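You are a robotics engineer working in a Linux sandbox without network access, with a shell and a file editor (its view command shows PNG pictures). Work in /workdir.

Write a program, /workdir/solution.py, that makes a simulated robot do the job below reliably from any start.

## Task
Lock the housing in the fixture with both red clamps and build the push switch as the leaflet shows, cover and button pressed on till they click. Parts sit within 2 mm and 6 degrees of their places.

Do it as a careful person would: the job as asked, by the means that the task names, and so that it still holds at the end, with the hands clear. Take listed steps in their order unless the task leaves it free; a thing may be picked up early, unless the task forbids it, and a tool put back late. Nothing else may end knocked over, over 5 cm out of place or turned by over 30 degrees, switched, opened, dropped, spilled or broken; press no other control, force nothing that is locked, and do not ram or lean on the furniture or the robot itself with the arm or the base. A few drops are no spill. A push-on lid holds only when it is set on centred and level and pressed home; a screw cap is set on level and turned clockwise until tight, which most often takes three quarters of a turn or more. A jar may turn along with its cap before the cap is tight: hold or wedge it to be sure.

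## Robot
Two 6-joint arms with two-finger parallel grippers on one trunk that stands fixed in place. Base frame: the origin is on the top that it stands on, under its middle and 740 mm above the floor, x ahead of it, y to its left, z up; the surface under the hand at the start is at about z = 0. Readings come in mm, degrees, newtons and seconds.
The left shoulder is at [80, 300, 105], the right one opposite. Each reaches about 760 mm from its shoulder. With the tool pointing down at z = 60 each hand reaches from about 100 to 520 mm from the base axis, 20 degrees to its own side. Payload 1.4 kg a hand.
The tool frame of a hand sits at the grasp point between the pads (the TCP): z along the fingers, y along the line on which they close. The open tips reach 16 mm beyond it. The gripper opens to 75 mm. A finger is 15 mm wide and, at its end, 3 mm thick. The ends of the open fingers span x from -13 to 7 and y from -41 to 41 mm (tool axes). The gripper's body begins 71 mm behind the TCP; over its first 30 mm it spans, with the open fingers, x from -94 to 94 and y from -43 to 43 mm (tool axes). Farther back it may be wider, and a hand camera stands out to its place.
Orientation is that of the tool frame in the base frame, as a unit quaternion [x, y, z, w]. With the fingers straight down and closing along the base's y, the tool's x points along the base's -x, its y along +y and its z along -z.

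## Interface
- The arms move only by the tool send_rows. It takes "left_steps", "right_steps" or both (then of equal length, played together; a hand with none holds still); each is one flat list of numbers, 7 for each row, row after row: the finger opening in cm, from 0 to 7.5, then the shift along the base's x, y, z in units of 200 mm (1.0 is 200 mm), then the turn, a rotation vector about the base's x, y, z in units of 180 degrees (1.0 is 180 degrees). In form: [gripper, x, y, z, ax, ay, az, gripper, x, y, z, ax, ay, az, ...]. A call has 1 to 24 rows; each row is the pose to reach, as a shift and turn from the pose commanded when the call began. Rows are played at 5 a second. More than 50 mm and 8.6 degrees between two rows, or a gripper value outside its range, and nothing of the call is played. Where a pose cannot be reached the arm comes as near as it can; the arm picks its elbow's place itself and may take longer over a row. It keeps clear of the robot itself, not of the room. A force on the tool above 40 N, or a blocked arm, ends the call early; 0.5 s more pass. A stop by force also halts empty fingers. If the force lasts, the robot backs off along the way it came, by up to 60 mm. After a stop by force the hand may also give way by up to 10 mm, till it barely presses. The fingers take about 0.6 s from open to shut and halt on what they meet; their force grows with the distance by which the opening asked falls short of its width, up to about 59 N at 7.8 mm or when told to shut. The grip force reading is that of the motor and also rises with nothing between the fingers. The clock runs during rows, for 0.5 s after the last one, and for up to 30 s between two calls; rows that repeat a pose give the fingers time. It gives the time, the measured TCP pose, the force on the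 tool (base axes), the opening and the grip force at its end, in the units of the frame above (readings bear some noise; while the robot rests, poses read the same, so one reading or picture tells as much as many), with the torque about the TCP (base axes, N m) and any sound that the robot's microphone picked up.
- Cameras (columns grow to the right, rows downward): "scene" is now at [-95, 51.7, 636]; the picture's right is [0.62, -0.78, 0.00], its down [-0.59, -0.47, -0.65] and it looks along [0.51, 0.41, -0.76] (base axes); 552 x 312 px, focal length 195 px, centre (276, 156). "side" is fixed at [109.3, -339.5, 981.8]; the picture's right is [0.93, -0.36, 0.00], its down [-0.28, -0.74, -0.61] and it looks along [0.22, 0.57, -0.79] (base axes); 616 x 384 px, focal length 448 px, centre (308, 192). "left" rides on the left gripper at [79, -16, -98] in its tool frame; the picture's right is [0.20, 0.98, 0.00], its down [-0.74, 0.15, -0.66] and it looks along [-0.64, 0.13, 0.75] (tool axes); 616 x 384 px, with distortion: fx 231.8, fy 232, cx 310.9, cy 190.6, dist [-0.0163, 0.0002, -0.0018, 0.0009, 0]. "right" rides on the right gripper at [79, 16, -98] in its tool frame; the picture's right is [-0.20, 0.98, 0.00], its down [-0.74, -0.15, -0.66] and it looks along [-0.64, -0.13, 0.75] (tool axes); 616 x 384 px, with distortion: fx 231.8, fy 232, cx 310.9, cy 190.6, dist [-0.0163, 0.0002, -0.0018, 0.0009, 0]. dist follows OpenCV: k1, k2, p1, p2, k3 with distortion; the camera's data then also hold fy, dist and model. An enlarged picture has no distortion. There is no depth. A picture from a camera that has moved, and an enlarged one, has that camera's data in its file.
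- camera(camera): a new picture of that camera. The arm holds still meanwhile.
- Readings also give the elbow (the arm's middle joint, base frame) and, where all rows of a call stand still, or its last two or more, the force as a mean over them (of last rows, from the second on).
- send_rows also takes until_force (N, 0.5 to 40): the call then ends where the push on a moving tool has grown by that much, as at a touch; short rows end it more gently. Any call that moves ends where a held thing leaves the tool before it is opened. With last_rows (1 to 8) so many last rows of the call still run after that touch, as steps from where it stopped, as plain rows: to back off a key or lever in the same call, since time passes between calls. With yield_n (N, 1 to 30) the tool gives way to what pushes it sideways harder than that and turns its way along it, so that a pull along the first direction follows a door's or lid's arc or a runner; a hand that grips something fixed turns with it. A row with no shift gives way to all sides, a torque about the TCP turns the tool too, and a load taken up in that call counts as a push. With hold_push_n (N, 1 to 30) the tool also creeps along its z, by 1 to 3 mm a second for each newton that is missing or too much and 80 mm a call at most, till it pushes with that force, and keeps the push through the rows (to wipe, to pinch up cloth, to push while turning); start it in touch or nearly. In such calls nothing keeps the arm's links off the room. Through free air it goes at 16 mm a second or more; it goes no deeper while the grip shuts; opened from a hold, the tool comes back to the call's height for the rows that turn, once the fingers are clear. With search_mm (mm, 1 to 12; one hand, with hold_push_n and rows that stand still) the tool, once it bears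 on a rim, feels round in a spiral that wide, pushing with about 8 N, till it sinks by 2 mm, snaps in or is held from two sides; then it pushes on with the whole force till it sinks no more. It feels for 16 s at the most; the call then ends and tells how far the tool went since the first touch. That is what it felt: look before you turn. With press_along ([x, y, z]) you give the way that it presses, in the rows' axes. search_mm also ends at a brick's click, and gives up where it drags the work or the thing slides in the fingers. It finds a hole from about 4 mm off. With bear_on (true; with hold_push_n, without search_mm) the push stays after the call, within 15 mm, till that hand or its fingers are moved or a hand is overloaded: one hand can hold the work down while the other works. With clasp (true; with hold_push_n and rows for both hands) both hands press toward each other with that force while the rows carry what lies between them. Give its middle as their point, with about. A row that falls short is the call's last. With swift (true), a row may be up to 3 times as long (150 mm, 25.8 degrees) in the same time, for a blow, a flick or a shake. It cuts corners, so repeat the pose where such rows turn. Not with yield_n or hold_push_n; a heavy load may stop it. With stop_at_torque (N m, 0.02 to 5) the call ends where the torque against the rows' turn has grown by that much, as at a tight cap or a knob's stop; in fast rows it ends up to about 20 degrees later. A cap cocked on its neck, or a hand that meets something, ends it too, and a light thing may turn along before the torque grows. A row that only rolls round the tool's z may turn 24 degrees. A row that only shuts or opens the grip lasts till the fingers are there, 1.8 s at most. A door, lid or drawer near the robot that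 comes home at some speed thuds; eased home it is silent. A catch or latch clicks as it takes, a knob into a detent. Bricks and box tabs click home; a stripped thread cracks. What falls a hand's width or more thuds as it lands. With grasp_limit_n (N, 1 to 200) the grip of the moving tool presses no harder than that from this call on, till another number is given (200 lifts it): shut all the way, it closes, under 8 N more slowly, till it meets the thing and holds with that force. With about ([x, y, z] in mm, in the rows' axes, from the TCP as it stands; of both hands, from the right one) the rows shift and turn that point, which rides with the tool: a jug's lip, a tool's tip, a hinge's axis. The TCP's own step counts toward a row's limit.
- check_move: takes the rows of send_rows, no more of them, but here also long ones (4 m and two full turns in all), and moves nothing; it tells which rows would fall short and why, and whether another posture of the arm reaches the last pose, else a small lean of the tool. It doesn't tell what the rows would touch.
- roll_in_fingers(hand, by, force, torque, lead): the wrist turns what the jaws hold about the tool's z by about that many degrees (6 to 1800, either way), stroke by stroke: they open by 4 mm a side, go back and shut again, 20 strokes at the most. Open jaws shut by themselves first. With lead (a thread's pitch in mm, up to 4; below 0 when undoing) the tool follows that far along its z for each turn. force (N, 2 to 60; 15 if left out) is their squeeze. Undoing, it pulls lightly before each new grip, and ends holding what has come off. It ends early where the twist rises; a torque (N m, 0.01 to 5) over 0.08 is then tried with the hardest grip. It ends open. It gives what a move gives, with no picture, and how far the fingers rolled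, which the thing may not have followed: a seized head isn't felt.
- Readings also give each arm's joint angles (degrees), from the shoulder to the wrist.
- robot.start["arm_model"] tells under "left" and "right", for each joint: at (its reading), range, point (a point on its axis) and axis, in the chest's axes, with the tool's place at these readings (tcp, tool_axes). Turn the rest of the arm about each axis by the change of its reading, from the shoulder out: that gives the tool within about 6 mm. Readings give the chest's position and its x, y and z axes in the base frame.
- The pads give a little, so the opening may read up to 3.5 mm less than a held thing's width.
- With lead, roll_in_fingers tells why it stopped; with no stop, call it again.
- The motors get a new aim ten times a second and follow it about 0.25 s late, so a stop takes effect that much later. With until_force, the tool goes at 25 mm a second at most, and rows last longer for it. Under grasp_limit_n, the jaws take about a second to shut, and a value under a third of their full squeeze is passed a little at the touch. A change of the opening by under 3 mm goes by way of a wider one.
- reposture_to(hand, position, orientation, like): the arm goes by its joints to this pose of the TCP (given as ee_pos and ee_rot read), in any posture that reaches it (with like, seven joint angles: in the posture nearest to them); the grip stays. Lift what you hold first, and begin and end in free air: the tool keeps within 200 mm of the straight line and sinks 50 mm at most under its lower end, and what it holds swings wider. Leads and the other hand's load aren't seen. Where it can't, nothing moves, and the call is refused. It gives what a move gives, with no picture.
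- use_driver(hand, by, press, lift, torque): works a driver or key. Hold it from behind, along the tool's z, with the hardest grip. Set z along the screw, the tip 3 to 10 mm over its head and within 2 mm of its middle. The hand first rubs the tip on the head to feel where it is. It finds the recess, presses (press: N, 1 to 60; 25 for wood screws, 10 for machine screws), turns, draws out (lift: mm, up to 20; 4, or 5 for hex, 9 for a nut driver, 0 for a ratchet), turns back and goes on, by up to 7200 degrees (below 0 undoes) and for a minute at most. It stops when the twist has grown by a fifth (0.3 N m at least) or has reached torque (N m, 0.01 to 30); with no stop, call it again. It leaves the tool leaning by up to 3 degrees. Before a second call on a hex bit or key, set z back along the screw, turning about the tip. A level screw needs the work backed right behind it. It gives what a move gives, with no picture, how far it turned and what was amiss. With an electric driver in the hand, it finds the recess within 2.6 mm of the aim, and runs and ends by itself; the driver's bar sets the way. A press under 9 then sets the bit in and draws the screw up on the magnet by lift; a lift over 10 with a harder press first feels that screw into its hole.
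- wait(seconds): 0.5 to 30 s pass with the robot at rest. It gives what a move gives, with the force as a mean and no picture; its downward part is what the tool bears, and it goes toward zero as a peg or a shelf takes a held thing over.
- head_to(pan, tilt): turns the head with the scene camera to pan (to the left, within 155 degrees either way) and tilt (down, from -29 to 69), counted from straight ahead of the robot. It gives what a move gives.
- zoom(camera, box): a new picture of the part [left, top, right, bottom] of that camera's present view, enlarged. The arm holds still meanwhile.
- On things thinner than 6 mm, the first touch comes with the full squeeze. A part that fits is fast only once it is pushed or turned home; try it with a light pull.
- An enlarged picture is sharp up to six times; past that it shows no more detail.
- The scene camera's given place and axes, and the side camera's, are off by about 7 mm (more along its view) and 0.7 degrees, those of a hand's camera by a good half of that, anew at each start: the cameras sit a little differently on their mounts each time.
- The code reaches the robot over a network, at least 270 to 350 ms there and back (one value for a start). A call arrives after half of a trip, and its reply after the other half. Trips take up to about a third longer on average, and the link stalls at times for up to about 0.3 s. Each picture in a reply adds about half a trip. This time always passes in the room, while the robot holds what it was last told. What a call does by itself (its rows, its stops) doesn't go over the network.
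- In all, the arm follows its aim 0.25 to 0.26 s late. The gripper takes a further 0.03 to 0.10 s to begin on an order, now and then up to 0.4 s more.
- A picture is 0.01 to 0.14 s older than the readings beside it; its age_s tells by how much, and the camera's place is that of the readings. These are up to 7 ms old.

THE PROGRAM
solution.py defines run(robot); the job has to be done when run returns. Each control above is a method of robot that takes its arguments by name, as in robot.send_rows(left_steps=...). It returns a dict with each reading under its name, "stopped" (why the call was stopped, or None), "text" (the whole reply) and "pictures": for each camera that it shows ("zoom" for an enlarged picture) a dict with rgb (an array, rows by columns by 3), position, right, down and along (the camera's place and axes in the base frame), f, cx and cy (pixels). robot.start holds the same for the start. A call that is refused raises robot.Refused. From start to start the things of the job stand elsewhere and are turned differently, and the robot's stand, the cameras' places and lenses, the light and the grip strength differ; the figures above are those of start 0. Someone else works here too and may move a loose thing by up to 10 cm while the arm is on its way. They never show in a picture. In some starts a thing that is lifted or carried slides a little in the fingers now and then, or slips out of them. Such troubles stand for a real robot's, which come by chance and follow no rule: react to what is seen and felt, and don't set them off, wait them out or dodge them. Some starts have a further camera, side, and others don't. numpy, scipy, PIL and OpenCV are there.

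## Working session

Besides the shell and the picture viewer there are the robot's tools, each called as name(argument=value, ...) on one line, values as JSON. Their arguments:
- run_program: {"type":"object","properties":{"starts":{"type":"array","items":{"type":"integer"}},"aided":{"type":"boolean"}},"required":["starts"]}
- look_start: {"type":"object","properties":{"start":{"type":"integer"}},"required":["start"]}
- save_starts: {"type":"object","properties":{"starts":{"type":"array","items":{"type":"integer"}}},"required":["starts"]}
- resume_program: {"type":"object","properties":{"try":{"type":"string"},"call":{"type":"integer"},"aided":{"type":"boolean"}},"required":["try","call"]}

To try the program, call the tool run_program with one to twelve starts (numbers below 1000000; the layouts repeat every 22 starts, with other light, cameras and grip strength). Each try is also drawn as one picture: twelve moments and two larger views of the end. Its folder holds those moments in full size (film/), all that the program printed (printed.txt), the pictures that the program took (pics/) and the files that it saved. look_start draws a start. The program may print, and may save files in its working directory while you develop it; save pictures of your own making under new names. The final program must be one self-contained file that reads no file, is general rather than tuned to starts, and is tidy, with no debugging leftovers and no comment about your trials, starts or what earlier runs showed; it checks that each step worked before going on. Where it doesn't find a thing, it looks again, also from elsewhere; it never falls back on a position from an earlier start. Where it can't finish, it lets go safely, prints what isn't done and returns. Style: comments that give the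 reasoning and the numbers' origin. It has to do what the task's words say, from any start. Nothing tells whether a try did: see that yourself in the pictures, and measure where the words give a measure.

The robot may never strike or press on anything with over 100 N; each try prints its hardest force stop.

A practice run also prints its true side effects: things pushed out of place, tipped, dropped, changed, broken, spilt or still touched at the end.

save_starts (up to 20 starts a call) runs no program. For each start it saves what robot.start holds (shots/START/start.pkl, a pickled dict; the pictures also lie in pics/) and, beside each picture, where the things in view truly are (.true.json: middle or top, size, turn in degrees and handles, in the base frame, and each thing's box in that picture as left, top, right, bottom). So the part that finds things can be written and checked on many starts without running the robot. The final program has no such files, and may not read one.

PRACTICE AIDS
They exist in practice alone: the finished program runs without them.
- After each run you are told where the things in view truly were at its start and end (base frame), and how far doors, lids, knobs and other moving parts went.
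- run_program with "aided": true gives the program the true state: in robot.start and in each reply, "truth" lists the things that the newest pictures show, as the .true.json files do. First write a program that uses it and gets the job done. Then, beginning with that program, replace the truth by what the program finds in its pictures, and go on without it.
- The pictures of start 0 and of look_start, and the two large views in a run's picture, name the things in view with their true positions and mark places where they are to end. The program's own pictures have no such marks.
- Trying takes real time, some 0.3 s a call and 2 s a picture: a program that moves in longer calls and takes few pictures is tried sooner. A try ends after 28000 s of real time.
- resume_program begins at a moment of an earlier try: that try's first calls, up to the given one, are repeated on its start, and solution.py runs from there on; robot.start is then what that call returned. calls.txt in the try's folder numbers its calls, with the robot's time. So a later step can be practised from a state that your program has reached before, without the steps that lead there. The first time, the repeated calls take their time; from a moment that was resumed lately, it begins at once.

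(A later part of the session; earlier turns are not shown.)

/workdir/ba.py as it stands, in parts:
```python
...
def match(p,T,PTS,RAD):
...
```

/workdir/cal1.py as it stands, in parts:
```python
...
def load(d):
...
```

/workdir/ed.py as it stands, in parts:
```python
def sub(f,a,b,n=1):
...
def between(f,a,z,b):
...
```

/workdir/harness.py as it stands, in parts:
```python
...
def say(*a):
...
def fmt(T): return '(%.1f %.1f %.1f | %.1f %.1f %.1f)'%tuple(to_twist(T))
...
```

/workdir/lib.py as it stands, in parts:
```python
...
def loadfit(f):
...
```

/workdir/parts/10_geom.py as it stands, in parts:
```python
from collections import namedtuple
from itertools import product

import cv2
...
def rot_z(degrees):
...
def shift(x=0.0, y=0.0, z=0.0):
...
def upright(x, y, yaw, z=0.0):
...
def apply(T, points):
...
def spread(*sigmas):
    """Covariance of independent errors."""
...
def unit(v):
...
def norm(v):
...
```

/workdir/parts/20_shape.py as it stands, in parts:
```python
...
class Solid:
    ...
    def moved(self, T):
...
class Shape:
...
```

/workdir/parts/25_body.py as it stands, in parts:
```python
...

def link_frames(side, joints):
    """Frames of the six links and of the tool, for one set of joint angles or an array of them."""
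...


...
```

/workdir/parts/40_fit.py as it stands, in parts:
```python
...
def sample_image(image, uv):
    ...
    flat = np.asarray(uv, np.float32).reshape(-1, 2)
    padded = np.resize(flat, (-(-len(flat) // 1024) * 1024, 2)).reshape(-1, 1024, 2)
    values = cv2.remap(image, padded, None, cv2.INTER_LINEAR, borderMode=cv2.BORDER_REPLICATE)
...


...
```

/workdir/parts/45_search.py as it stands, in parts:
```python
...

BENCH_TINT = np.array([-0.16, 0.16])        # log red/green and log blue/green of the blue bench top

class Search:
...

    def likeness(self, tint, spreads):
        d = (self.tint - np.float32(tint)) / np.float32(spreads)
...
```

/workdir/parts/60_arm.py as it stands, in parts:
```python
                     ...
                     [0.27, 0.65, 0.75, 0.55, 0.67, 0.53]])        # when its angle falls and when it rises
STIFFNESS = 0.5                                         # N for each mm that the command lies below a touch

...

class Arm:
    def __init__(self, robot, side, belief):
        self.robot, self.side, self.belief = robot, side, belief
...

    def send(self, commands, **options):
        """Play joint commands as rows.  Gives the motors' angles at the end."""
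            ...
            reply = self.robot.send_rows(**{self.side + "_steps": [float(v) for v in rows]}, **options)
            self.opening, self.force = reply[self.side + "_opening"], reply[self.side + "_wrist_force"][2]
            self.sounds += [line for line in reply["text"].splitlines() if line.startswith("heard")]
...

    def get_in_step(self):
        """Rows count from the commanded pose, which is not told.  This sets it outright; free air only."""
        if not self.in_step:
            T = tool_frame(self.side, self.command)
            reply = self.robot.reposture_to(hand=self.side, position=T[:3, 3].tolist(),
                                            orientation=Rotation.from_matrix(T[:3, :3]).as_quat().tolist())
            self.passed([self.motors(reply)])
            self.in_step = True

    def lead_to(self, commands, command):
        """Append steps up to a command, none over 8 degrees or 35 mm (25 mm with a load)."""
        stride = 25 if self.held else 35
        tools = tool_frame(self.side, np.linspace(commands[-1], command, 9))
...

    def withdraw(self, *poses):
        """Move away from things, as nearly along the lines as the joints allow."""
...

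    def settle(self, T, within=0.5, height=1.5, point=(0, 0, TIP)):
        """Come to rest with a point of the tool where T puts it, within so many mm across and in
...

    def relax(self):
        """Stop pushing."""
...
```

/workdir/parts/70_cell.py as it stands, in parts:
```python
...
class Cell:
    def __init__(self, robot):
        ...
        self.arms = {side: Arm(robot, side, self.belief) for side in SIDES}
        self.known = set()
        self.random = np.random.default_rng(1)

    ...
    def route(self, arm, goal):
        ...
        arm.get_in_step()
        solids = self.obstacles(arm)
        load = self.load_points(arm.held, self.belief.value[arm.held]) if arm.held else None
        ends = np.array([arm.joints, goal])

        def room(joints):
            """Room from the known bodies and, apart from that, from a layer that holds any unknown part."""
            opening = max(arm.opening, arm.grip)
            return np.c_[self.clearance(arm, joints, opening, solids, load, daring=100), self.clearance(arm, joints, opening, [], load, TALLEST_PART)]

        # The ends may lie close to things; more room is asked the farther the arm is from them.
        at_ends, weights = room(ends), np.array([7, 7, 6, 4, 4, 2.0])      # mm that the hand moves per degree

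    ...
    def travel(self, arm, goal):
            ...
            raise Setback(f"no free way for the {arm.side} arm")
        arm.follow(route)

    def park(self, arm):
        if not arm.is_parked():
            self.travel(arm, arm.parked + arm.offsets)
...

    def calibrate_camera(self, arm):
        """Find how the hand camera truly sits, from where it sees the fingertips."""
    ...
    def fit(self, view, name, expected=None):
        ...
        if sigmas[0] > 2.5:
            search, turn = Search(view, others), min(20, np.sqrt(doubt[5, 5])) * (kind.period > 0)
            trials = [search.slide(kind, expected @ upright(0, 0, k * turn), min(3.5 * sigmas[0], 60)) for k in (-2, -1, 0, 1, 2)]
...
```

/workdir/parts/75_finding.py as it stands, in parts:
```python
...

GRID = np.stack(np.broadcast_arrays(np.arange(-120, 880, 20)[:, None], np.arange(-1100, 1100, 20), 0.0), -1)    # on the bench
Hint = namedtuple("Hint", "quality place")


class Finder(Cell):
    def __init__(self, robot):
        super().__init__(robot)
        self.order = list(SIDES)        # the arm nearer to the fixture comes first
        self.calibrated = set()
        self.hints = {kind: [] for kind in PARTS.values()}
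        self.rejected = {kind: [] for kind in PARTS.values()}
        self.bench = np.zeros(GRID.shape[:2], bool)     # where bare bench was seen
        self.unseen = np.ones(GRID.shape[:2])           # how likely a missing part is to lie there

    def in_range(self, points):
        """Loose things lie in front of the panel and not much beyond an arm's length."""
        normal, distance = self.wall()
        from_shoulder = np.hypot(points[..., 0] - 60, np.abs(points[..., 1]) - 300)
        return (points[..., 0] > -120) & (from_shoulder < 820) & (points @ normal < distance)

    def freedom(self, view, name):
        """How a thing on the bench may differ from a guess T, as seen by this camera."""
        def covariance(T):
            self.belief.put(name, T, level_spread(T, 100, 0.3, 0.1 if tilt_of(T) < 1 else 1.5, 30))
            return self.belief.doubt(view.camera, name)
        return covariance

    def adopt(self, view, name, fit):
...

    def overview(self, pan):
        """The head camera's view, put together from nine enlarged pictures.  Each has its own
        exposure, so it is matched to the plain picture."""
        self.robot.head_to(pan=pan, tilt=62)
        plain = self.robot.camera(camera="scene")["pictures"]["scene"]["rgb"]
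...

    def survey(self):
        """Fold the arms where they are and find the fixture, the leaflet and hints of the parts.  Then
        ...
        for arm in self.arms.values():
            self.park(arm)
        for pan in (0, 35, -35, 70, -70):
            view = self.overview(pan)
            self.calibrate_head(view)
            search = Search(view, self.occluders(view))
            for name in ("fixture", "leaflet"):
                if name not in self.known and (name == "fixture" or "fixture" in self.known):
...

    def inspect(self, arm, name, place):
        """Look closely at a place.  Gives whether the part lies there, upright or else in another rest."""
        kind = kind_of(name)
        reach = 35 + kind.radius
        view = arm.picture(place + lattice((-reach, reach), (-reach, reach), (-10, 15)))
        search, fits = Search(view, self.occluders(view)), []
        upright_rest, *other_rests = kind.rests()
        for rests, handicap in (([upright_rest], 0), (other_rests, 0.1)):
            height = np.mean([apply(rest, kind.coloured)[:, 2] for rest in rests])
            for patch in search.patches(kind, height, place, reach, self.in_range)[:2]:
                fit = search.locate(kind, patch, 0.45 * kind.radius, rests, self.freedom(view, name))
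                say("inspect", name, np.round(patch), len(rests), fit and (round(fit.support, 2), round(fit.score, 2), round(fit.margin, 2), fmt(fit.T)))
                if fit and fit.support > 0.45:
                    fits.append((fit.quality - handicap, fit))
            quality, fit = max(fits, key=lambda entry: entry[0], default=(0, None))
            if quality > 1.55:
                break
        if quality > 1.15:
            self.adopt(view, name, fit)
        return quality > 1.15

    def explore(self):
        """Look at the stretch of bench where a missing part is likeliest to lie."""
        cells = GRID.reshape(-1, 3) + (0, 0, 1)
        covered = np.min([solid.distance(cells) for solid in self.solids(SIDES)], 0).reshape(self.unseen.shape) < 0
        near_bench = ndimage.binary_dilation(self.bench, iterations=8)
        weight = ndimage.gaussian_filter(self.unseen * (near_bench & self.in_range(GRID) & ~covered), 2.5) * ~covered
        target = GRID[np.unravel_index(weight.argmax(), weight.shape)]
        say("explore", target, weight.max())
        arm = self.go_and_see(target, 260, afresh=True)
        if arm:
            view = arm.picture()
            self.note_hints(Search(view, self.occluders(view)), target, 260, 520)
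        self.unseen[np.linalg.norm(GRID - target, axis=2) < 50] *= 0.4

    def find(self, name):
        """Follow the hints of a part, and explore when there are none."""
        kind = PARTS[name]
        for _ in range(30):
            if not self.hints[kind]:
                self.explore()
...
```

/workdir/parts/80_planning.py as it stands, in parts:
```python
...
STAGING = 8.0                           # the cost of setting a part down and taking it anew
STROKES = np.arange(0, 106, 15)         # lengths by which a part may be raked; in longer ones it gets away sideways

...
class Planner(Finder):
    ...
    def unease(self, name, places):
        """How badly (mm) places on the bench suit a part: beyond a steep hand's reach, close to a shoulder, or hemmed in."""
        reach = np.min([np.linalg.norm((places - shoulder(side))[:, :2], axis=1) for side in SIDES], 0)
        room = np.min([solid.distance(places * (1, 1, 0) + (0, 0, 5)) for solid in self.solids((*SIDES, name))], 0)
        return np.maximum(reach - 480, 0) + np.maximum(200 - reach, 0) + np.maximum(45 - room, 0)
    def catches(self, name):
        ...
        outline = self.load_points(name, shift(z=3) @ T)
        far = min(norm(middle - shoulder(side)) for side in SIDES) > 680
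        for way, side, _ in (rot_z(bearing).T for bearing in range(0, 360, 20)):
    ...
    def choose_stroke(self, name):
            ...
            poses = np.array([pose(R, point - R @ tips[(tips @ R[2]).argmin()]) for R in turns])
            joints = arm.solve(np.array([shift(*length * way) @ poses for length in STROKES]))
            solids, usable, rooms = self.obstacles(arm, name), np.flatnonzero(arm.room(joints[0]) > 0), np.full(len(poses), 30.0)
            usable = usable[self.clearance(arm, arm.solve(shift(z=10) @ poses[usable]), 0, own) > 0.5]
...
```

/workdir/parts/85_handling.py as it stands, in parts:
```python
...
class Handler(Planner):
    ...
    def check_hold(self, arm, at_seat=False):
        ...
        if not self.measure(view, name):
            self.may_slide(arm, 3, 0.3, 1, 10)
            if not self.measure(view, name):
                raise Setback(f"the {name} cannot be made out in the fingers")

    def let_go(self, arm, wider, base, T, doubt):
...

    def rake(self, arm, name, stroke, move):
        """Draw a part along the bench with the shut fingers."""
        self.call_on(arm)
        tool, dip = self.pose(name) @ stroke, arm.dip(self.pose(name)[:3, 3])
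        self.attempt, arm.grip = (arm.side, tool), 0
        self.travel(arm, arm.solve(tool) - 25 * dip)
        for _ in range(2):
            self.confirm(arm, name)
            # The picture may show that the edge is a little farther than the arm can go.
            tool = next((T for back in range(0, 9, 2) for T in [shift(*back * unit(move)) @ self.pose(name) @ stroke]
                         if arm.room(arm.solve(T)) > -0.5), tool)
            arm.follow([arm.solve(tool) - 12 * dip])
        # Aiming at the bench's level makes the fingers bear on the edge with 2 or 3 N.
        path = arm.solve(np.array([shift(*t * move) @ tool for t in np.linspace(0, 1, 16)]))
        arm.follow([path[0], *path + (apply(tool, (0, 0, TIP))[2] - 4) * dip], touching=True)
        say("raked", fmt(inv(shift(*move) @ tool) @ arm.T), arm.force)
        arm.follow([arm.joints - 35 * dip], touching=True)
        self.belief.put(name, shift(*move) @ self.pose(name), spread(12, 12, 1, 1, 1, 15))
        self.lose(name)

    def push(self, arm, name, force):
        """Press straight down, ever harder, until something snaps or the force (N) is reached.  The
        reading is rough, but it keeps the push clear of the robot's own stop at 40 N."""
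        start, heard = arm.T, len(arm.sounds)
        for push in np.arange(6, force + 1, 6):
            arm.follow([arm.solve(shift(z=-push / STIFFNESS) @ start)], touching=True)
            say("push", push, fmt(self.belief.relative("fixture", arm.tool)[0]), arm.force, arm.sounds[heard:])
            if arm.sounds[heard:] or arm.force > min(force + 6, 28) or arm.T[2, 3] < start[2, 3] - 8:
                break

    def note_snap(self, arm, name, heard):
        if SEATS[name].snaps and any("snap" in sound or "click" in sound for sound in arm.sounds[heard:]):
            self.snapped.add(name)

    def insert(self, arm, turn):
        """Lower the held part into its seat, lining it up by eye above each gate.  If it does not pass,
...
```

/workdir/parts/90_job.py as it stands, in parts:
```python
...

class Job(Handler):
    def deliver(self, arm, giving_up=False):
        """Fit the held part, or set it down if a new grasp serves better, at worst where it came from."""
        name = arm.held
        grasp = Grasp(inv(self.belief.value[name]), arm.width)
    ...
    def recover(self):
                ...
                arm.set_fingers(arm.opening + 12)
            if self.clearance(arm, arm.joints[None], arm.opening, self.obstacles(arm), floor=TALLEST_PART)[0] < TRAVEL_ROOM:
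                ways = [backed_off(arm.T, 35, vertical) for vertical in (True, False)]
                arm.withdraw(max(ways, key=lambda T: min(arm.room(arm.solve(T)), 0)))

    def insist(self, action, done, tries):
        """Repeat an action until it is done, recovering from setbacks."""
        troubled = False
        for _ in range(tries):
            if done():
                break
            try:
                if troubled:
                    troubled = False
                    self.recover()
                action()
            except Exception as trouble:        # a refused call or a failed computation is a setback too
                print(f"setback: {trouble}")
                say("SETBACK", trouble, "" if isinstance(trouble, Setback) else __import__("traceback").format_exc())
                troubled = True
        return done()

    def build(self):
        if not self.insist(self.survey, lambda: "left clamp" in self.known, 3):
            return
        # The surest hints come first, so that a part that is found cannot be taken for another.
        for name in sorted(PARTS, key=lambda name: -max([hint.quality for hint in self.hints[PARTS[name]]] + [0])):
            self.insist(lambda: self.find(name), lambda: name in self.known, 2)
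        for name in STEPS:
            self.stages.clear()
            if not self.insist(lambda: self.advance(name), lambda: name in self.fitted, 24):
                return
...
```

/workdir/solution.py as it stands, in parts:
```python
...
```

View /workdir/v/a.png

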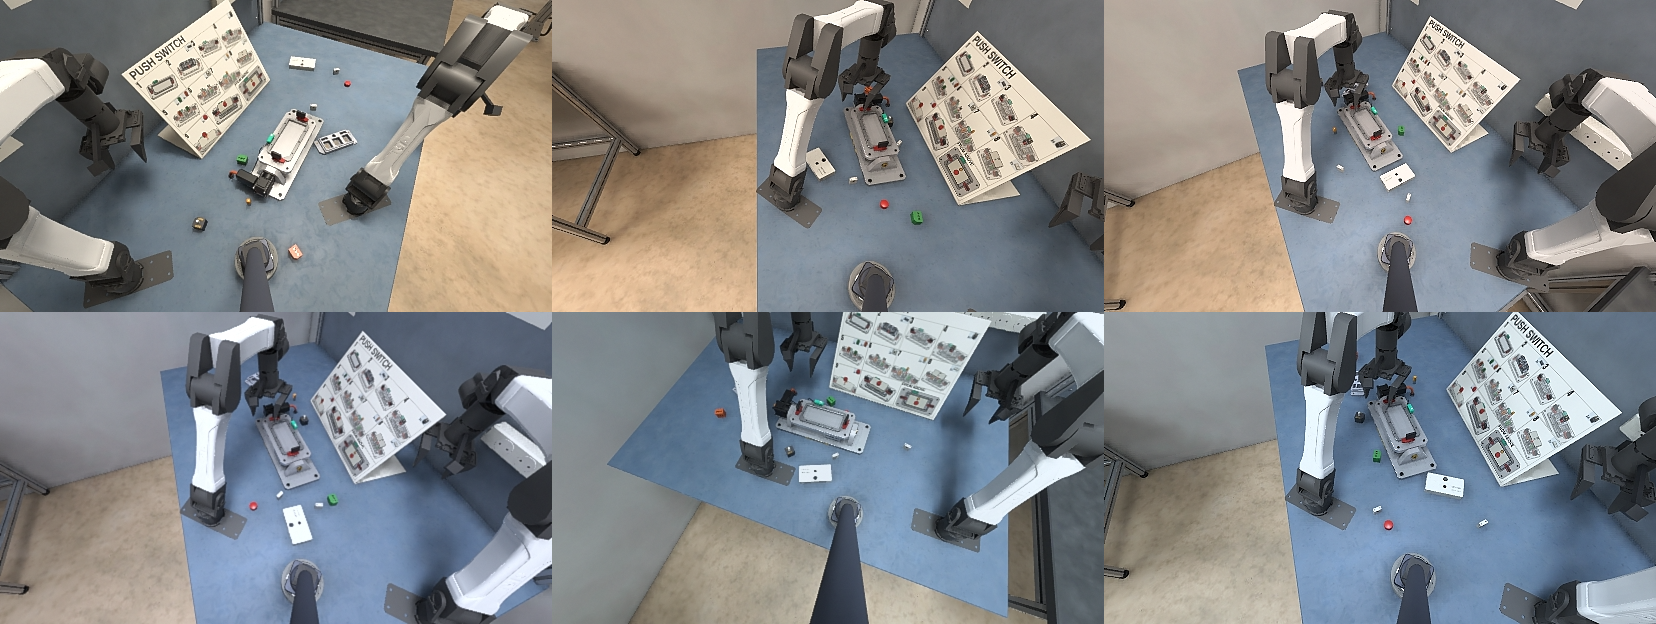

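```bash
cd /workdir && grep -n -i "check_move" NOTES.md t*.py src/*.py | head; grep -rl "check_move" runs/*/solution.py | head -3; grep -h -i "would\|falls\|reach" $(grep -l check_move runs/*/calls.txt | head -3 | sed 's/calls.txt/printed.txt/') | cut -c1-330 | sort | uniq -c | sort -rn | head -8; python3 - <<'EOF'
import glob,re,collections
acc=collections.defaultdict(list);rej=collections.defaultdict(list)
for f in glob.glob('runs/03[58]_*/trace.txt'):
    if 'start46' in f: continue
    cur=[]
    for l in open(f):
        l=l.replace('np.float64','').replace('np.float32','')
        m=re.match(r'\[ *(\d+)\] inspect (.*?) \[.*\] (\d) \(\((.*?)\), \((.*?)\)',l)
        if m: cur.append((m[1],m[2].split()[-1],int(m[3]),float(m[4]),float(m[5])))
        if 'FOUND' in l and cur:
            last=[c for c in cur if c[0]==cur[-1][0]];b=max(last,key=lambda c:c[3]+c[4]-.1*(c[2]>1))
            acc[b[1]].append((round(b[3]+b[4],2),b[2]))
            for c in cur:
                if c[0]!=cur[-1][0]: rej[c[1]].append((round(c[3]+c[4],2),c[3],c[2]))
            cur=[]
for k in acc: print(k,'acc',sorted(acc[k])[:6],'rej',sorted(rej[k])[-4:])
EOF
```

```text
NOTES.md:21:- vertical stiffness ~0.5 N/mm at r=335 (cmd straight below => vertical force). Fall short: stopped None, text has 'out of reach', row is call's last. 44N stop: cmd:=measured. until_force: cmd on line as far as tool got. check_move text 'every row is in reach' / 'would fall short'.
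runs/005_start0/solution.py
runs/013_start0/solution.py
runs/022_start9/solution.py
      1 {'stopped': None, 'text': 'left hand would fall short: row 1, 2 (row 1: joint 4 at its end (1 is at the shoulder); short by 307.0 mm and 0.0 degrees; another posture of the arm reaches the last pose)', 'left hand would fall short': 'row 1, 2 (row 1: joint 4 at its end (1 is at the shoulder); short by 307.0 mm and 0.0 degrees; an
      1 {'stopped': None, 'text': 'every row is in reach', 'every row is in reach': '', 'pictures': {}} 0.3893599510192871
      1 {'stopped': None, 'text': 'every row is in reach', 'every row is in reach': '', 'pictures': {}} 0.3516225814819336
      1 {'stopped': None, 'text': "left hand would fall short: row 1 (row 1: the arm can't take that pose from this posture; short by 245.0 mm and 0.0 degrees; no clear posture reaches the last pose from here)", 'left hand would fall short': "row 1 (row 1: the arm can't take that pose from this posture; short by 245.0 mm and 0.0 degrees
      1 left hand would fall short: row 9, 10, 11, 12, 13, 14, 15, 16, 17, 18, 19, 20, 21, 22, 23 (row 9: the arm would meet the robot's body; short by 4.0 mm and 0.0 degrees; no clear posture reaches the last pose from here) 0.5309975147247314 dict_keys(['stopped', 'text', 'left hand would fall short', 'pictures'])
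      1 left hand would fall short: row 2, 3, 4, 5, 6, 7 (row 2: the arm would meet the robot's body; short by 124.0 mm and 0.0 degrees; another posture of the arm reaches the last pose) 0.9765079021453857
      1 left hand would fall short: row 10, 11, 12 (row 10: the arm would meet the robot's body; short by 11.0 mm and 0.0 degrees; no clear posture reaches the last pose from here; it does with the tool turned by [14.0, 4.0, 0.0] degrees about the base axes) 0.6074707508087158
      1 left hand would fall short: row 10, 11, 12 (row 10: the arm would meet the robot's body; short by 11.0 mm and 0.0 degrees; no clear posture reaches the last pose from here; it does with the tool turned by [14.0, 4.0, 0.0] degrees about the base axes) 0.39032673835754395
button acc [(1.54, 1), (1.74, 1), (1.78, 1), (1.79, 1), (1.81, 1), (1.81, 1)] rej [(0.7, 0.17, 1), (0.94, 0.33, 2)]
lamp acc [(1.45, 1), (1.46, 1), (1.46, 1), (1.46, 1), (1.47, 1), (1.47, 1)] rej []
terminal acc [(1.53, 1), (1.54, 5), (1.61, 1), (1.61, 5), (1.62, 1), (1.62, 1)] rej []
cover acc [(1.64, 1), (1.66, 1), (1.67, 1), (1.7, 1), (1.7, 1), (1.73, 1)] rej []
housing acc [(1.2, 1), (1.31, 1), (1.34, 1), (1.37, 1), (1.39, 1), (1.41, 1)] rej [(1.03, 0.32, 5), (1.1, 0.34, 1)]
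grip acc [(1.26, 1), (1.34, 1), (1.35, 1), (1.35, 1), (1.4, 1), (1.41, 1)] rej []
unit acc [(1.24, 1), (1.26, 1), (1.31, 1), (1.34, 1), (1.34, 1), (1.36, 1)] rej [(0.67, 0.23, 5), (0.68, 0.14, 5), (0.71, 0.28, 5), (0.83, 0.32, 5)]
```

```bash
cd /workdir && cat ed.py && python3 - <<'EOF'
from ed import *
# ---- colour reference
between('45','BENCH_TINT =','    def likeness','''GRID = np.stack(np.broadcast_arrays(np.arange(-120, 880, 20)[:, None], np.arange(-1100, 1100, 20), 0.0), -1)    # on the bench
BENCH_TINT = np.array([-0.15, 0.15, 4.9])       # log red/green, log blue/green and log green of the bench in plain light


class Search:
    """Finds things on a level surface in one view: their colour suggests places, a coarse
    comparison of edges and colours gives the turn, and the fit has the last word."""

    def __init__(self, view, others, swatches):
        """The swatches are the tints that this camera has seen at the bench's level; this view's are added."""
        self.view, self.others, self.fields, self.maps = view, others, {}, {}
        log = np.log(view.smooth + 8)
        tint = np.dstack([log[..., 0] - log[..., 1], log[..., 2] - log[..., 1], log[..., 1]])
        near = GRID[np.linalg.norm(GRID - (250, 0, 0), axis=2) < 600] + (0, 0, 1)
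        swatches += list(sample_image(tint, view.project(near[self.in_sight(near)])))
        # The bench is the reference for colour, which takes out the light and the camera's cast.
        # Whatever these are, it is the bluest of the large surfaces.
        seen = np.array(swatches + [BENCH_TINT] * 3)
        usual = seen[np.argsort(seen[:, 1] - seen[:, 0])[int(0.85 * len(seen))]]
        for _ in range(4):
            usual = seen[np.linalg.norm((seen - usual)[:, :2], axis=1) < 0.05].mean(0)
        sparse = tint[::4, ::4].reshape(-1, 3)
        bench = sparse[np.linalg.norm((sparse - usual)[:, :2], axis=1) < 0.08]
        self.tint = tint - np.float32(np.median(bench, 0) if len(bench) > 200 else usual)
        self.bench = self.likeness((0, 0, -0.2), (0.04, 0.04, 0.6))

''')
sub('75','GRID = np.stack(np.broadcast_arrays(np.arange(-120, 880, 20)[:, None], np.arange(-1100, 1100, 20), 0.0), -1)    # on the bench\n','')
sub('70','''        self.known = set()
''','''        self.known, self.swatches = set(), {}
''')
sub('70','''    def calibrate_camera(self, arm):''','''    def search(self, view, but=()):
        return Search(view, self.occluders(view, but), self.swatches.setdefault(view.camera, []))

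    def calibrate_camera(self, arm):''')
sub('70','search, turn = Search(view, others), min(','search, turn = self.search(view, [name]), min(')
EOF
grep -n "Search(" parts/*.py; python3 - <<'EOF'
import numpy as np,cv2
print(cv2.remap(np.zeros((4,4,3),np.float32),np.zeros((1,1024,2),np.float32),None,1).shape)
EOF
```

```text
def sub(f,a,b,n=1):
    import glob
    p=glob.glob(f'/workdir/parts/{f}*.py')[0];s=open(p).read()
    assert s.count(a)>=1,(f,a[:60]);assert n==0 or s.count(a)==n,(f,a[:60],s.count(a))
    open(p,'w').write(s.replace(a,b))
def between(f,a,z,b):
    import glob
    p=glob.glob(f'/workdir/parts/{f}*.py')[0];s=open(p).read()
    i=s.index(a);j=s.index(z,i) if z else len(s);open(p,'w').write(s[:i]+b+s[j:])
parts/70_cell.py:159:        return Search(view, self.occluders(view, but), self.swatches.setdefault(view.camera, []))
parts/75_finding.py:120:            search = Search(view, self.occluders(view))
parts/75_finding.py:142:            self.note_hints(Search(view, self.occluders(view)), middle, 560, 1300)
parts/75_finding.py:198:        search, fits = Search(view, self.occluders(view)), []
parts/75_finding.py:225:            self.note_hints(Search(view, self.occluders(view)), target, 260, 520)
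(1, 1024, 3)
```

```bash
cd /workdir && python3 - <<'EOF'
from ed import *
sub('40','(-(-len(flat) // 1024) * 1024, 2)','((len(flat) // 1024 + 1) * 1024, 2)')
sub('75','search = Search(view, self.occluders(view))','search = self.search(view)')
sub('75','''            view = self.overview(pan)
            view.T = self.pose(view.camera)
            self.note_hints(Search(view, self.occluders(view)), middle, 560, 1300)
''','''            self.look_round()
''')
sub('75','''        for pan in (0, 35, -35, 70, -70):
            view = self.overview(pan)
''','''        for self.pan in (0, 35, -35, 70, -70):
            view = self.overview()
''')
sub('75','def overview(self, pan):','def overview(self):')
sub('75','self.robot.head_to(pan=pan, tilt=62)','self.robot.head_to(pan=self.pan, tilt=62)')
sub('75','''        self.calibrated = set()
''','''        self.calibrated, self.pan, self.patience = set(), 0, 60      # so many searching looks at the most
''')
sub('75','''            self.park(arm)
        if min(len([hint for hint in self.hints[kind] if hint.quality > 1.25])''','''            self.park(arm)
        if min(len([hint for hint in self.hints[kind] if hint.quality > FAIR])''')
sub('75','''Hint = namedtuple("Hint", "quality place")
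''','''Hint = namedtuple("Hint", "quality place")
FAIR = 1.25     # a fit's quality is its support plus its score: up to 2, mostly over this if true and under 1.1 if not
''')
sub('75','''    def survey(self):''','''    def look_round(self):
        for arm in self.arms.values():
            self.park(arm)
        view = self.overview()
        view.T = self.pose(view.camera)
        self.note_hints(self.search(view), self.pose("fixture")[:3, 3], 560, 1300)

    def survey(self):''')
between('75','    def inspect(self',None,'''    def inspect(self, arm, name, place):
        """Look closely at a place.  Gives whether the part lies there, upright or else in another rest."""
        kind = kind_of(name)
        reach = 35 + kind.radius
        view = arm.picture(place + lattice((-reach, reach), (-reach, reach), (-10, 15)))
        search, fits = self.search(view), []
        upright_rest, *other_rests = kind.rests()
        for rests, handicap in (([upright_rest], 0), (other_rests, 0.1)):
            height = np.mean([apply(rest, kind.coloured)[:, 2] for rest in rests])
            patches = [(patch, 0.45 * kind.radius) for patch in search.patches(kind, height, place, reach, self.in_range)[:2]]
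            if all(norm((patch - place)[:2]) > 20 for patch, _ in patches):     # glare may have washed its colour out
                patches.append((place, 20))
            for patch, leeway in patches:
                fit = search.locate(kind, patch, leeway, rests, self.freedom(view, name))
                say("inspect", name, np.round(patch), len(rests), fit and (round(fit.support, 2), round(fit.score, 2), round(fit.margin, 2), fmt(fit.T)))
                if fit and fit.support > 0.45 and search.in_sight(apply(fit.T, kind.corners)).mean() > 0.5:
                    fits.append((fit.quality - handicap, fit))
            quality, fit = max(fits, key=lambda entry: entry[0], default=(0, None))
            if quality > 1.55:
                break
        if quality > 1.15:
            self.adopt(view, name, fit)
        return quality > 1.15

    def check_hint(self, name):
        """Follow the best hint of a part, from another side if it has been there before."""
        kind = PARTS[name]
        quality, place = hint = self.hints[kind].pop(0)
        visits = sum(norm(place - other) < 25 for other in self.visited[kind])
        if visits > 1 or any(solid.distance(place) < 2 for solid in self.solids(SIDES)):
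            return
        self.visited[kind].append(place)
        arm = self.go_and_see(place, 190, afresh=visits > 0)
        if arm and self.inspect(arm, name, place):
            if norm((self.pose(name)[:3, 3] - place)[:2]) > 25:     # it may have been its twin beside it
                self.hints[kind].insert(0, hint)
        elif arm and quality > FAIR:
            # It has been moved, most likely by no more than a hand's width.
            self.unseen += np.exp(-0.5 * np.square(np.linalg.norm(GRID - place, axis=2) / 100))
            self.note_hints(self.search(arm.picture()), place, 160, 520)

    def explore(self):
        """Look at the stretch of bench where a missing part is likeliest to lie."""
        cells = GRID.reshape(-1, 3) + (0, 0, 1)
        covered = np.min([solid.distance(cells) for solid in self.solids(SIDES)], 0).reshape(self.unseen.shape) < 0
        near_bench = ndimage.binary_dilation(self.bench, iterations=8)
        weight = ndimage.gaussian_filter(self.unseen * (near_bench & self.in_range(GRID) & ~covered), 2.5) * ~covered
        target = GRID[np.unravel_index(weight.argmax(), weight.shape)]
        say("explore", target, weight.max())
        arm = self.go_and_see(target, 260, afresh=True)
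        if arm:
            self.note_hints(self.search(arm.picture()), target, 260, 520)
        self.unseen[np.linalg.norm(GRID - target, axis=2) < 50] *= 0.4

    def find(self, name):
        """Search until a part is found.  The surest hint of any missing part is followed first, so that
        one part is not taken for another.  Without hints the hands explore, and once the head looks again."""
        searches = 0
        while name not in self.known:
            hinted = [other for other in PARTS if other not in self.known and self.hints[PARTS[other]]]
            if hinted:
                self.check_hint(max(hinted, key=lambda other: self.hints[PARTS[other]][0].quality))
            elif searches < 15 and self.patience > 0:
                searches, self.patience = searches + 1, self.patience - 1
                self.look_round() if searches == 4 else self.explore()
            else:
                raise Setback(f"the {name} is not to be found")

    def lose(self, name):
        """The part is not where it was believed to be, but is most likely near."""
        place, kind = self.pose(name)[:3, 3] * (1, 1, 0), PARTS[name]
        self.known.discard(name)
        self.hints[kind], self.visited[kind] = [Hint(FAIR + 0.1, place + (0, 0, 12))], []
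        self.unseen[:] = 0.02
''')
sub('75','self.rejected = {','self.visited = {')
sub('75','''                self.look_round() if searches == 4 else self.explore()
''','''                (self.look_round if searches == 4 else self.explore)()
''')
sub('90','''        # The surest hints come first, so that a part that is found cannot be taken for another.
        for name in sorted(PARTS, key=lambda name: -max([hint.quality for hint in self.hints[PARTS[name]]] + [0])):
            self.insist(lambda: self.find(name), lambda: name in self.known, 2)
''','''        for name in PARTS:      # all are found first, so that the fingers can keep clear of them
            self.insist(lambda: self.find(name), lambda: name in self.known, 2)
''')
EOF
sed -n 1,30p parts/75_finding.py; grep -n "rejected\|Search(\|overview(" parts/*.py harness.py t1[0-4].py
```

```text
# ======================================================================================
# Finding things.  The head camera gives hints; a hand camera checks each from close by, and looks
# behind whatever hides the bench from the head.
# ======================================================================================

Hint = namedtuple("Hint", "quality place")
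FAIR = 1.25     # a fit's quality is its support plus its score: up to 2, mostly over this if true and under 1.1 if not


class Finder(Cell):
    def __init__(self, robot):
        super().__init__(robot)
        self.order = list(SIDES)        # the arm nearer to the fixture comes first
        self.calibrated, self.pan, self.patience = set(), 0, 60      # so many searching looks at the most
        self.hints = {kind: [] for kind in PARTS.values()}
        self.visited = {kind: [] for kind in PARTS.values()}
        self.bench = np.zeros(GRID.shape[:2], bool)     # where bare bench was seen
        self.unseen = np.ones(GRID.shape[:2])           # how likely a missing part is to lie there

    def in_range(self, points):
        """Loose things lie in front of the panel and not much beyond an arm's length."""
        normal, distance = self.wall()
        from_shoulder = np.hypot(points[..., 0] - 60, np.abs(points[..., 1]) - 300)
        return (points[..., 0] > -120) & (from_shoulder < 820) & (points @ normal < distance)

    def freedom(self, view, name):
        """How a thing on the bench may differ from a guess T, as seen by this camera."""
        def covariance(T):
            self.belief.put(name, T, level_spread(T, 100, 0.3, 0.1 if tilt_of(T) < 1 else 1.5, 30))
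parts/70_cell.py:159:        return Search(view, self.occluders(view, but), self.swatches.setdefault(view.camera, []))
parts/75_finding.py:42:    def overview(self):
parts/75_finding.py:116:        view = self.overview()
parts/75_finding.py:126:            view = self.overview()
```

```bash
cd /workdir && python3 - <<'EOF'
from ed import *
sub('75','''            # It has been moved, most likely by no more than a hand's width.
            self.unseen += np.exp(-0.5 * np.square(np.linalg.norm(GRID - place, axis=2) / 100))
            self.note_hints(''','''            self.suspect(place)         # someone has moved it
            self.note_hints(''')
sub('75','''        self.unseen[:] = 0.02
''','''        self.unseen[:] = 0.02
        self.suspect(place)

    def suspect(self, place):
        """A part that was moved or dropped lies within about 100 mm."""
        self.unseen += np.exp(-0.5 * np.square(np.linalg.norm(GRID - place, axis=2) / 100))
''')
sub('75','''            else:
                raise Setback(f"the {name} is not to be found")''','''            else:
                self.visited[PARTS[name]].clear()
                raise Setback(f"the {name} is not to be found")''')
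sub('75','''        self.calibrated, self.pan, self.patience = set(), 0, 60      # so many searching looks at the most
''','''        self.calibrated, self.pan = set(), 0
        self.patience = 60              # how many more searching looks the job may take
''')
# ---- arm
sub('60','''class Arm:
''','''class Barred(Setback):
    """The robot would not go that near to its own body.  Nothing has moved."""


class Arm:
''')
between('60','    def send(self','            self.opening, self.force = reply','''    def rows(self, commands):
        origin, rows = tool_frame(self.side, self.command), []
        for T in tool_frame(self.side, commands):
            turn = Rotation.from_matrix(T[:3, :3] @ origin[:3, :3].T).as_rotvec() / np.pi
            rows += [self.grip / 10, *(T - origin)[:3, 3] / 200, *turn]
        return {self.side + "_steps": [float(v) for v in rows]}

    def send(self, commands, **options):
        """Play joint commands as rows.  Gives the motors' angles at the end.  Near its guards the robot
        is asked first, because a move that it cuts short leaves the commanded pose unknown."""
        if self.in_step and np.ptp([self.command, *commands], axis=0).any() and self.guard(commands + self.offsets, self.grip).min() < 15:
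            if "robot's body" in self.robot.check_move(**self.rows(commands[::-1 - len(commands) // 24][::-1]))["text"]:
                raise Barred(f"the {self.side} arm would come too near to the robot's body")
        for first in range(0, len(commands), 24):
            reply = self.robot.send_rows(**self.rows(commands[first:first + 24]), **options)
            self.command = commands[first:first + 24][-1]
''')
between('60','    def get_in_step','    def lead_to','''    def get_in_step(self):
        """Rows count from the commanded pose, which is not told.  This sets it outright, in free air.
        Close to its body the robot refuses that; the guess then has to serve for the way out."""
        if not self.in_step:
            T = tool_frame(self.side, self.command)
            with suppress(self.robot.Refused):
                reply = self.robot.reposture_to(hand=self.side, position=T[:3, 3].tolist(),
                                                orientation=Rotation.from_matrix(T[:3, :3]).as_quat().tolist())
                self.passed([self.motors(reply)])
                self.in_step = True

''')
between('60','    def withdraw','    def settle','''    def way_out(self, *poses):
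        """A path as nearly along the lines as the joints allow, with 5 degrees to spare while the command is in doubt."""
        spare = 0 if self.in_step else 5
        path = np.clip(self.line(*poses), JOINT_LOW + self.offsets + spare, JOINT_HIGH + self.offsets - spare)
        return np.r_[[self.joints], path[np.isfinite(path).all(1)]]

    def withdraw(self, *poses):
        self.follow(self.way_out(*poses), touching=True)

''')
sub('60','''    def relax(self):''','''    def sink(self, joints):
        """The like for the fingertips down at the bench.  Close to the shoulder the elbow has to help, or they would swing inward."""
        tip, *moved = tool_frame(self.side, joints + np.eye(6)[:3] * [[0], [1], [1]])[:, :3] @ (0, 0, TIP, 1)
        if is_far(tip):
            return self.dip(tip)
        return np.r_[0, np.linalg.lstsq((moved - tip).T, (0, 0, -1), rcond=None)[0], 0, 0, 0]

    def relax(self):''')
sub('25','''def link_frames(''','''def reach_of(points):
    """Level distance from the nearer shoulder."""
    return np.min([np.linalg.norm((points - shoulder(side))[..., :2], axis=-1) for side in SIDES], 0)


def link_frames(''')
sub('60','if is_far(tip):','if reach_of(tip) > CLOSE:')
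sub('60','''STIFFNESS = 0.5 ''','''CLOSE = 300                                             # mm from a shoulder
STIFFNESS = 0.5 ''')
sub('10','from collections import namedtuple\n','from collections import namedtuple\nfrom contextlib import suppress\n')
sub('70','''        arm.follow(route)

    def park''','''        arm.follow(route)
        arm.get_in_step()

    def park''')
sub('80','''        reach = np.min([np.linalg.norm((places - shoulder(side))[:, :2], axis=1) for side in SIDES], 0)
        room =''','''        reach = reach_of(places)
        room =''')
sub('80','far = min(norm(middle - shoulder(side)) for side in SIDES) > 680','far = reach_of(middle) > 680')
sub('80','''            joints = arm.solve(np.array([shift(*length * way) @ poses for length in STROKES]))
''','''            deeper = shift(z=-RAKE_DEPTH * (reach_of(point) < CLOSE))
            joints = arm.solve(np.array([shift(*length * way) @ deeper @ poses for length in STROKES]))
''')
sub('80','''STROKES = np''','''RAKE_DEPTH = 6                          # how much deeper than a part's edge the fingers go, where they can
STROKES = np''')
between('85','    def rake(','    def push(','''    def rake(self, arm, name, stroke, move):
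        """Draw a part along the bench with the shut fingers."""
        def raised(T, height):
            return arm.solve(T) - height * arm.sink(arm.solve(T))

        def starts():
            """The picture may show that the planned start is a little beyond the arm's joints or inside a guard."""
            tool = self.pose(name) @ stroke
            ways = [rot_z(bearing)[:, 0] for bearing in range(0, 360, 20)] if close else [unit(move)]
            away = max(ways, key=lambda way: np.nan_to_num(arm.guard(arm.solve(shift(*3 * way) @ tool)[None], 0)[0]))
            return [T for back in range(0, 11, 2) for T in [shift(*back * away) @ tool] if arm.room(arm.solve(T)) > -0.5] or [tool]

        self.call_on(arm)
        tool = self.pose(name) @ stroke
        tip = apply(tool, (0, 0, TIP))
        self.attempt, arm.grip, close = (arm.side, tool), 0, reach_of(tip) < CLOSE
        self.travel(arm, raised(tool, 25))
        for _ in range(2):
            self.confirm(arm, name)
            with suppress(Barred):
                arm.follow([raised(starts()[0], 12)])
        # Farther out the fingers may land on the edge; aiming at the bench's level makes them bear on it with 2 or 3 N.
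        depth = RAKE_DEPTH if close else tip[2] - 4
        for tool in starts():
            with suppress(Barred):
                arm.follow([arm.solve(tool)] + [raised(shift(*t * move) @ tool, -depth) for t in np.linspace(0, 1, 16)], touching=True)
                break
        else:
            raise Setback(f"the {name} is too near to the robot's body")
        say("raked", fmt(inv(shift(*move) @ tool) @ arm.T), arm.force, fmt(tool), fmt(self.pose(name) @ stroke))
        self.belief.put(name, shift(*move) @ self.pose(name), spread(12, 12, 1, 1, 1, 15))
        self.lose(name)
        arm.follow([arm.joints - 35 * arm.sink(arm.joints)], touching=True)

''')
between('90','            if self.clearance(arm, arm.joints[None]','    def insist','''            solids = self.obstacles(arm)
            if self.clearance(arm, arm.joints[None], arm.opening, solids, floor=TALLEST_PART)[0] < TRAVEL_ROOM:
                # Straight up or back along the fingers is safest, but beside the robot's body it has to be aslant.
                ends = [backed_off(arm.T, 35, True), backed_off(arm.T, 35, False)]
                ends += [shift(*rot_z(bearing) @ (25, 0, 25)) @ arm.T for bearing in self.random.uniform(0, 360, 8)]
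                paths = [arm.way_out(T) for T in ends]
                rooms = [self.clearance(arm, path, arm.opening, solids) for path in paths]
                merits = [room[-1] + 3 * room.min() + 12 * (k < 2 and not arm.barred) for k, room in enumerate(rooms)]
                arm.follow(paths[np.argmax(merits)], touching=True)

''')
EOF
grep -n "def send" -A22 parts/60_arm.py
```

```text
82:    def send(self, commands, **options):
83-        """Play joint commands as rows.  Gives the motors' angles at the end.  Near its guards the robot
84-        is asked first, because a move that it cuts short leaves the commanded pose unknown."""
85-        if self.in_step and np.ptp([self.command, *commands], axis=0).any() and self.guard(commands + self.offsets, self.grip).min() < 15:
86-            if "robot's body" in self.robot.check_move(**self.rows(commands[::-1 - len(commands) // 24][::-1]))["text"]:
87-                raise Barred(f"the {self.side} arm would come too near to the robot's body")
88-        for first in range(0, len(commands), 24):
89-            reply = self.robot.send_rows(**self.rows(commands[first:first + 24]), **options)
90-            self.command = commands[first:first + 24][-1]
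91-            self.opening, self.force = reply[self.side + "_opening"], reply[self.side + "_wrist_force"][2]
92-            self.sounds += [line for line in reply["text"].splitlines() if line.startswith("heard")]
93-            trouble = reply["stopped"] or next((words for words in ("out of reach", "leant on") if words in reply["text"]), None)
94-            if trouble:
95-                self.command, self.in_step = self.motors(reply), False
96-                self.passed([self.command])
97-                raise Setback(f"the {self.side} arm reports: {trouble}")
98-        return self.motors(reply)
99-
100-    def get_in_step(self):
101-        """Rows count from the commanded pose, which is not told.  This sets it outright, in free air.
102-        Close to its body the robot refuses that; the guess then has to serve for the way out."""
103-        if not self.in_step:
104-            T = tool_frame(self.side, self.command)
```

```bash
cd /workdir && python3 - <<'EOF'
from ed import *
between('60','        if self.in_step and np.ptp','        for first in range(0, len(commands), 24)','''        commands = np.array(commands)
        if self.in_step and (commands != self.command).any() and self.guard(commands + self.offsets, self.grip).min() < 15:
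            if "robot's body" in self.robot.check_move(**self.rows(commands[::-1 - len(commands) // 24][::-1]))["text"]:
                raise Barred(f"the {self.side} arm would come too near to the robot's body")
''')
between('90','            solids = self.obstacles(arm)\n','    def build(','''            if self.clearance(arm, arm.joints[None], arm.opening, self.obstacles(arm), floor=TALLEST_PART)[0] < TRAVEL_ROOM:
                arm.withdraw(self.retreat(arm))

    def retreat(self, arm):
        """Where to draw a hand back to: straight up or along its fingers.  If even that has failed, the clearest way aslant."""
        def clearness(T):
            room = self.clearance(arm, arm.way_out(T), arm.opening, self.obstacles(arm))
            return room[-1] + 3 * room.min()

        if self.troubles > 1:
            return max((shift(*rot_z(bearing) @ (25, 0, 25)) @ arm.T for bearing in self.random.uniform(0, 360, 8)), key=clearness)
        return max((backed_off(arm.T, 35, vertical) for vertical in (True, False)), key=lambda T: min(arm.room(arm.solve(T)), 0))

    def insist(self, action, done, tries):
        """Repeat an action until it is done, recovering from setbacks."""
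        for _ in range(tries):
            if done():
                break
            try:
                if self.troubles:
                    self.recover()
                self.troubles = 0
                action()
            except Exception as trouble:        # a refused call or a failed computation is a setback too
                print(f"setback: {trouble}")
                say("SETBACK", trouble, "" if isinstance(trouble, Setback) else __import__("traceback").format_exc())
                self.troubles += 1
        return done()

''')
sub('90','''class Job(Handler):
''','''class Job(Handler):
    troubles = 0        # setbacks since the last recovery

''')
sub('85','''            self.may_slide(arm, 3, 0.3, 1, 10)
            if not self.measure(view, name):
                raise Setback(f"the {name} cannot be made out in the fingers")
''','''            # It has slid far or, if it is held by something round, it has turned.
            self.may_slide(arm, 3, 0.3, 3, 10)
            hold = self.belief.value[name]
            fits = [self.fit(view, name, self.pose(name) @ upright(0, 0, turn)) for turn in range(-30, 31, 15) if arm.width < 8 or not turn]
            self.belief.value[name] = inv(arm.T) @ max(fits, key=lambda fit: fit.merit).T
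            if not self.measure(view, name):
                self.belief.value[name] = hold
                raise Setback(f"the {name} cannot be made out in the fingers")
''')
EOF
cat > v/q.py <<'EOF'
import sys;sys.path.insert(0,'/workdir')
from lib import *
v,d=loadfit('runs/038_start44/fits/144_contact.pkl')
k=KINDS['contact unit']
print(np.sqrt(np.diag(d['doubt'])))
for turn in range(-30,31,15):
    E=d['E']@upright(0,0,turn)
    f=fit_shape([v],k.shape,E,spread(3,3,3,5,8,5),d['others'],None,2)
    print(turn,round(f.support,2),round(f.merit,2),fmt(inv(d['E'])@f.T))
EOF
python3 v/q.py; cat t14.py
```

```text
[ 6.57  0.88  3.24  1.24 10.31  1.25]
-30 0.08 0.08 (1.8 -0.5 -0.0 | 5.7 -7.3 -29.5)
-15 0.09 0.07 (3.3 0.7 0.6 | 8.0 -9.5 -18.7)
0 0.23 0.21 (3.5 1.3 2.3 | 0.3 -9.0 8.5)
15 0.32 0.31 (-1.3 1.0 0.2 | 0.9 -6.0 14.7)
30 0.46 0.43 (-2.8 1.1 -1.6 | 1.9 -5.7 16.1)
from t12 import *
lib.say=print
for s,k in [a.split(':') for a in sys.argv[1:]]:
    n=next(p for p in PARTS if p.startswith(k));J=setup(int(s),n);t=time.time();print(s,n,fmt(J.pose(n)));J.choose_stroke(n);print(time.time()-t)
```

```bash
cd /workdir && python3 - <<'EOF'
from ed import *
sub('85',' for turn in range(-30, 31, 15) if arm.width < 8 or not turn]',' for turn in range(-30, 31, 15)]')
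EOF
python3 t14.py 6:orange 8:contact 2>&1 | cut -c1-250; python3 build.py dev
```

```text
Traceback (most recent call last):
  File "/workdir/t14.py", line 4, in <module>
    n=next(p for p in PARTS if p.startswith(k));J=setup(int(s),n);t=time.time();print(s,n,fmt(J.pose(n)));J.choose_stroke(n);print(time.time()-t)
                                                                                              ~~~~~~^^^
  File "/workdir/parts/70_cell.py", line 43, in pose
    return self.belief.pose(name)
           ~~~~~~~~~~~~~~~~^^^^^^
  File "/workdir/parts/50_belief.py", line 86, in pose
    return self.frame(name)[0]
           ~~~~~~~~~~^^^^^^
  File "/workdir/parts/50_belief.py", line 80, in frame
    T, J = self.frame(self.parent[name])
                      ~~~~~~~~~~~^^^^^^
KeyError: 'orange terminal'
```

```bash
cd /workdir && head -20 t12.py; python3 -c "
import json
L=json.load(open('layouts.json'))
for k in L: print(k,len(L[k]),end='; ')"
```

```text
from t10 import *
lib.say=lambda *a: None
def setup(s,name):
    J=offline(s)
    for n in PARTS:
        if n==name: return J
        J.belief.put(n,upright(SEATS[n].x,SEATS[n].y,0,SEATS[n].z),np.eye(6)*.1,SEATS[n].base);J.known.add(n)
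        if n=='housing':
            for c,e in CLAMPS.items(): J.belief.put(c,clamp_pose(e,90),np.eye(6)*.1,'fixture');J.known.add(c)
if __name__=='__main__':
  for s,k in [a.split(':') for a in sys.argv[1:]]:
    n=next(p for p in PARTS if p.startswith(k));J=setup(int(s),n);T=J.pose(n);G=grasps(n,T);line=f'{s} {n} at {np.round(T[:2,3])} fixt {np.round(apply(inv(J.pose("fixture")),T[:3,3])[:2])}'
    for arm in J.arms.values():
        P=np.array([T@g.T for g in G]);q=np.stack([arm.solve(backed_off(P,d,False)) for d in(0,15,40)],1);ok=arm.room(q).min(1)>1
        if not ok.any(): continue
        line+=f'\n   {arm.side} kin {ok.sum()}'
        res=[]
        for k in np.flatnonzero(ok):
            op=min(G[k].width+7,75);B=hand_balls(op,arm.mount);F=link_frames(arm.side,q[k]);pts=carried(F[-1],B)
            d={m:gaps(pts,B[:,3],[x.moved(J.pose(m)) for x in kind_of(m).shape.solids]).min() for m in J.known-{n}}
3 12; 14 12; 8 12; 13 12; 6 11; 19 12; 7 12; 20 12; 15 12; 1 12; 5 12; 11 12; 4 12; 17 12; 12 12; 21 12; 10 12; 0 12; 2 12; 18 12; 16 12; 9 12; 
```

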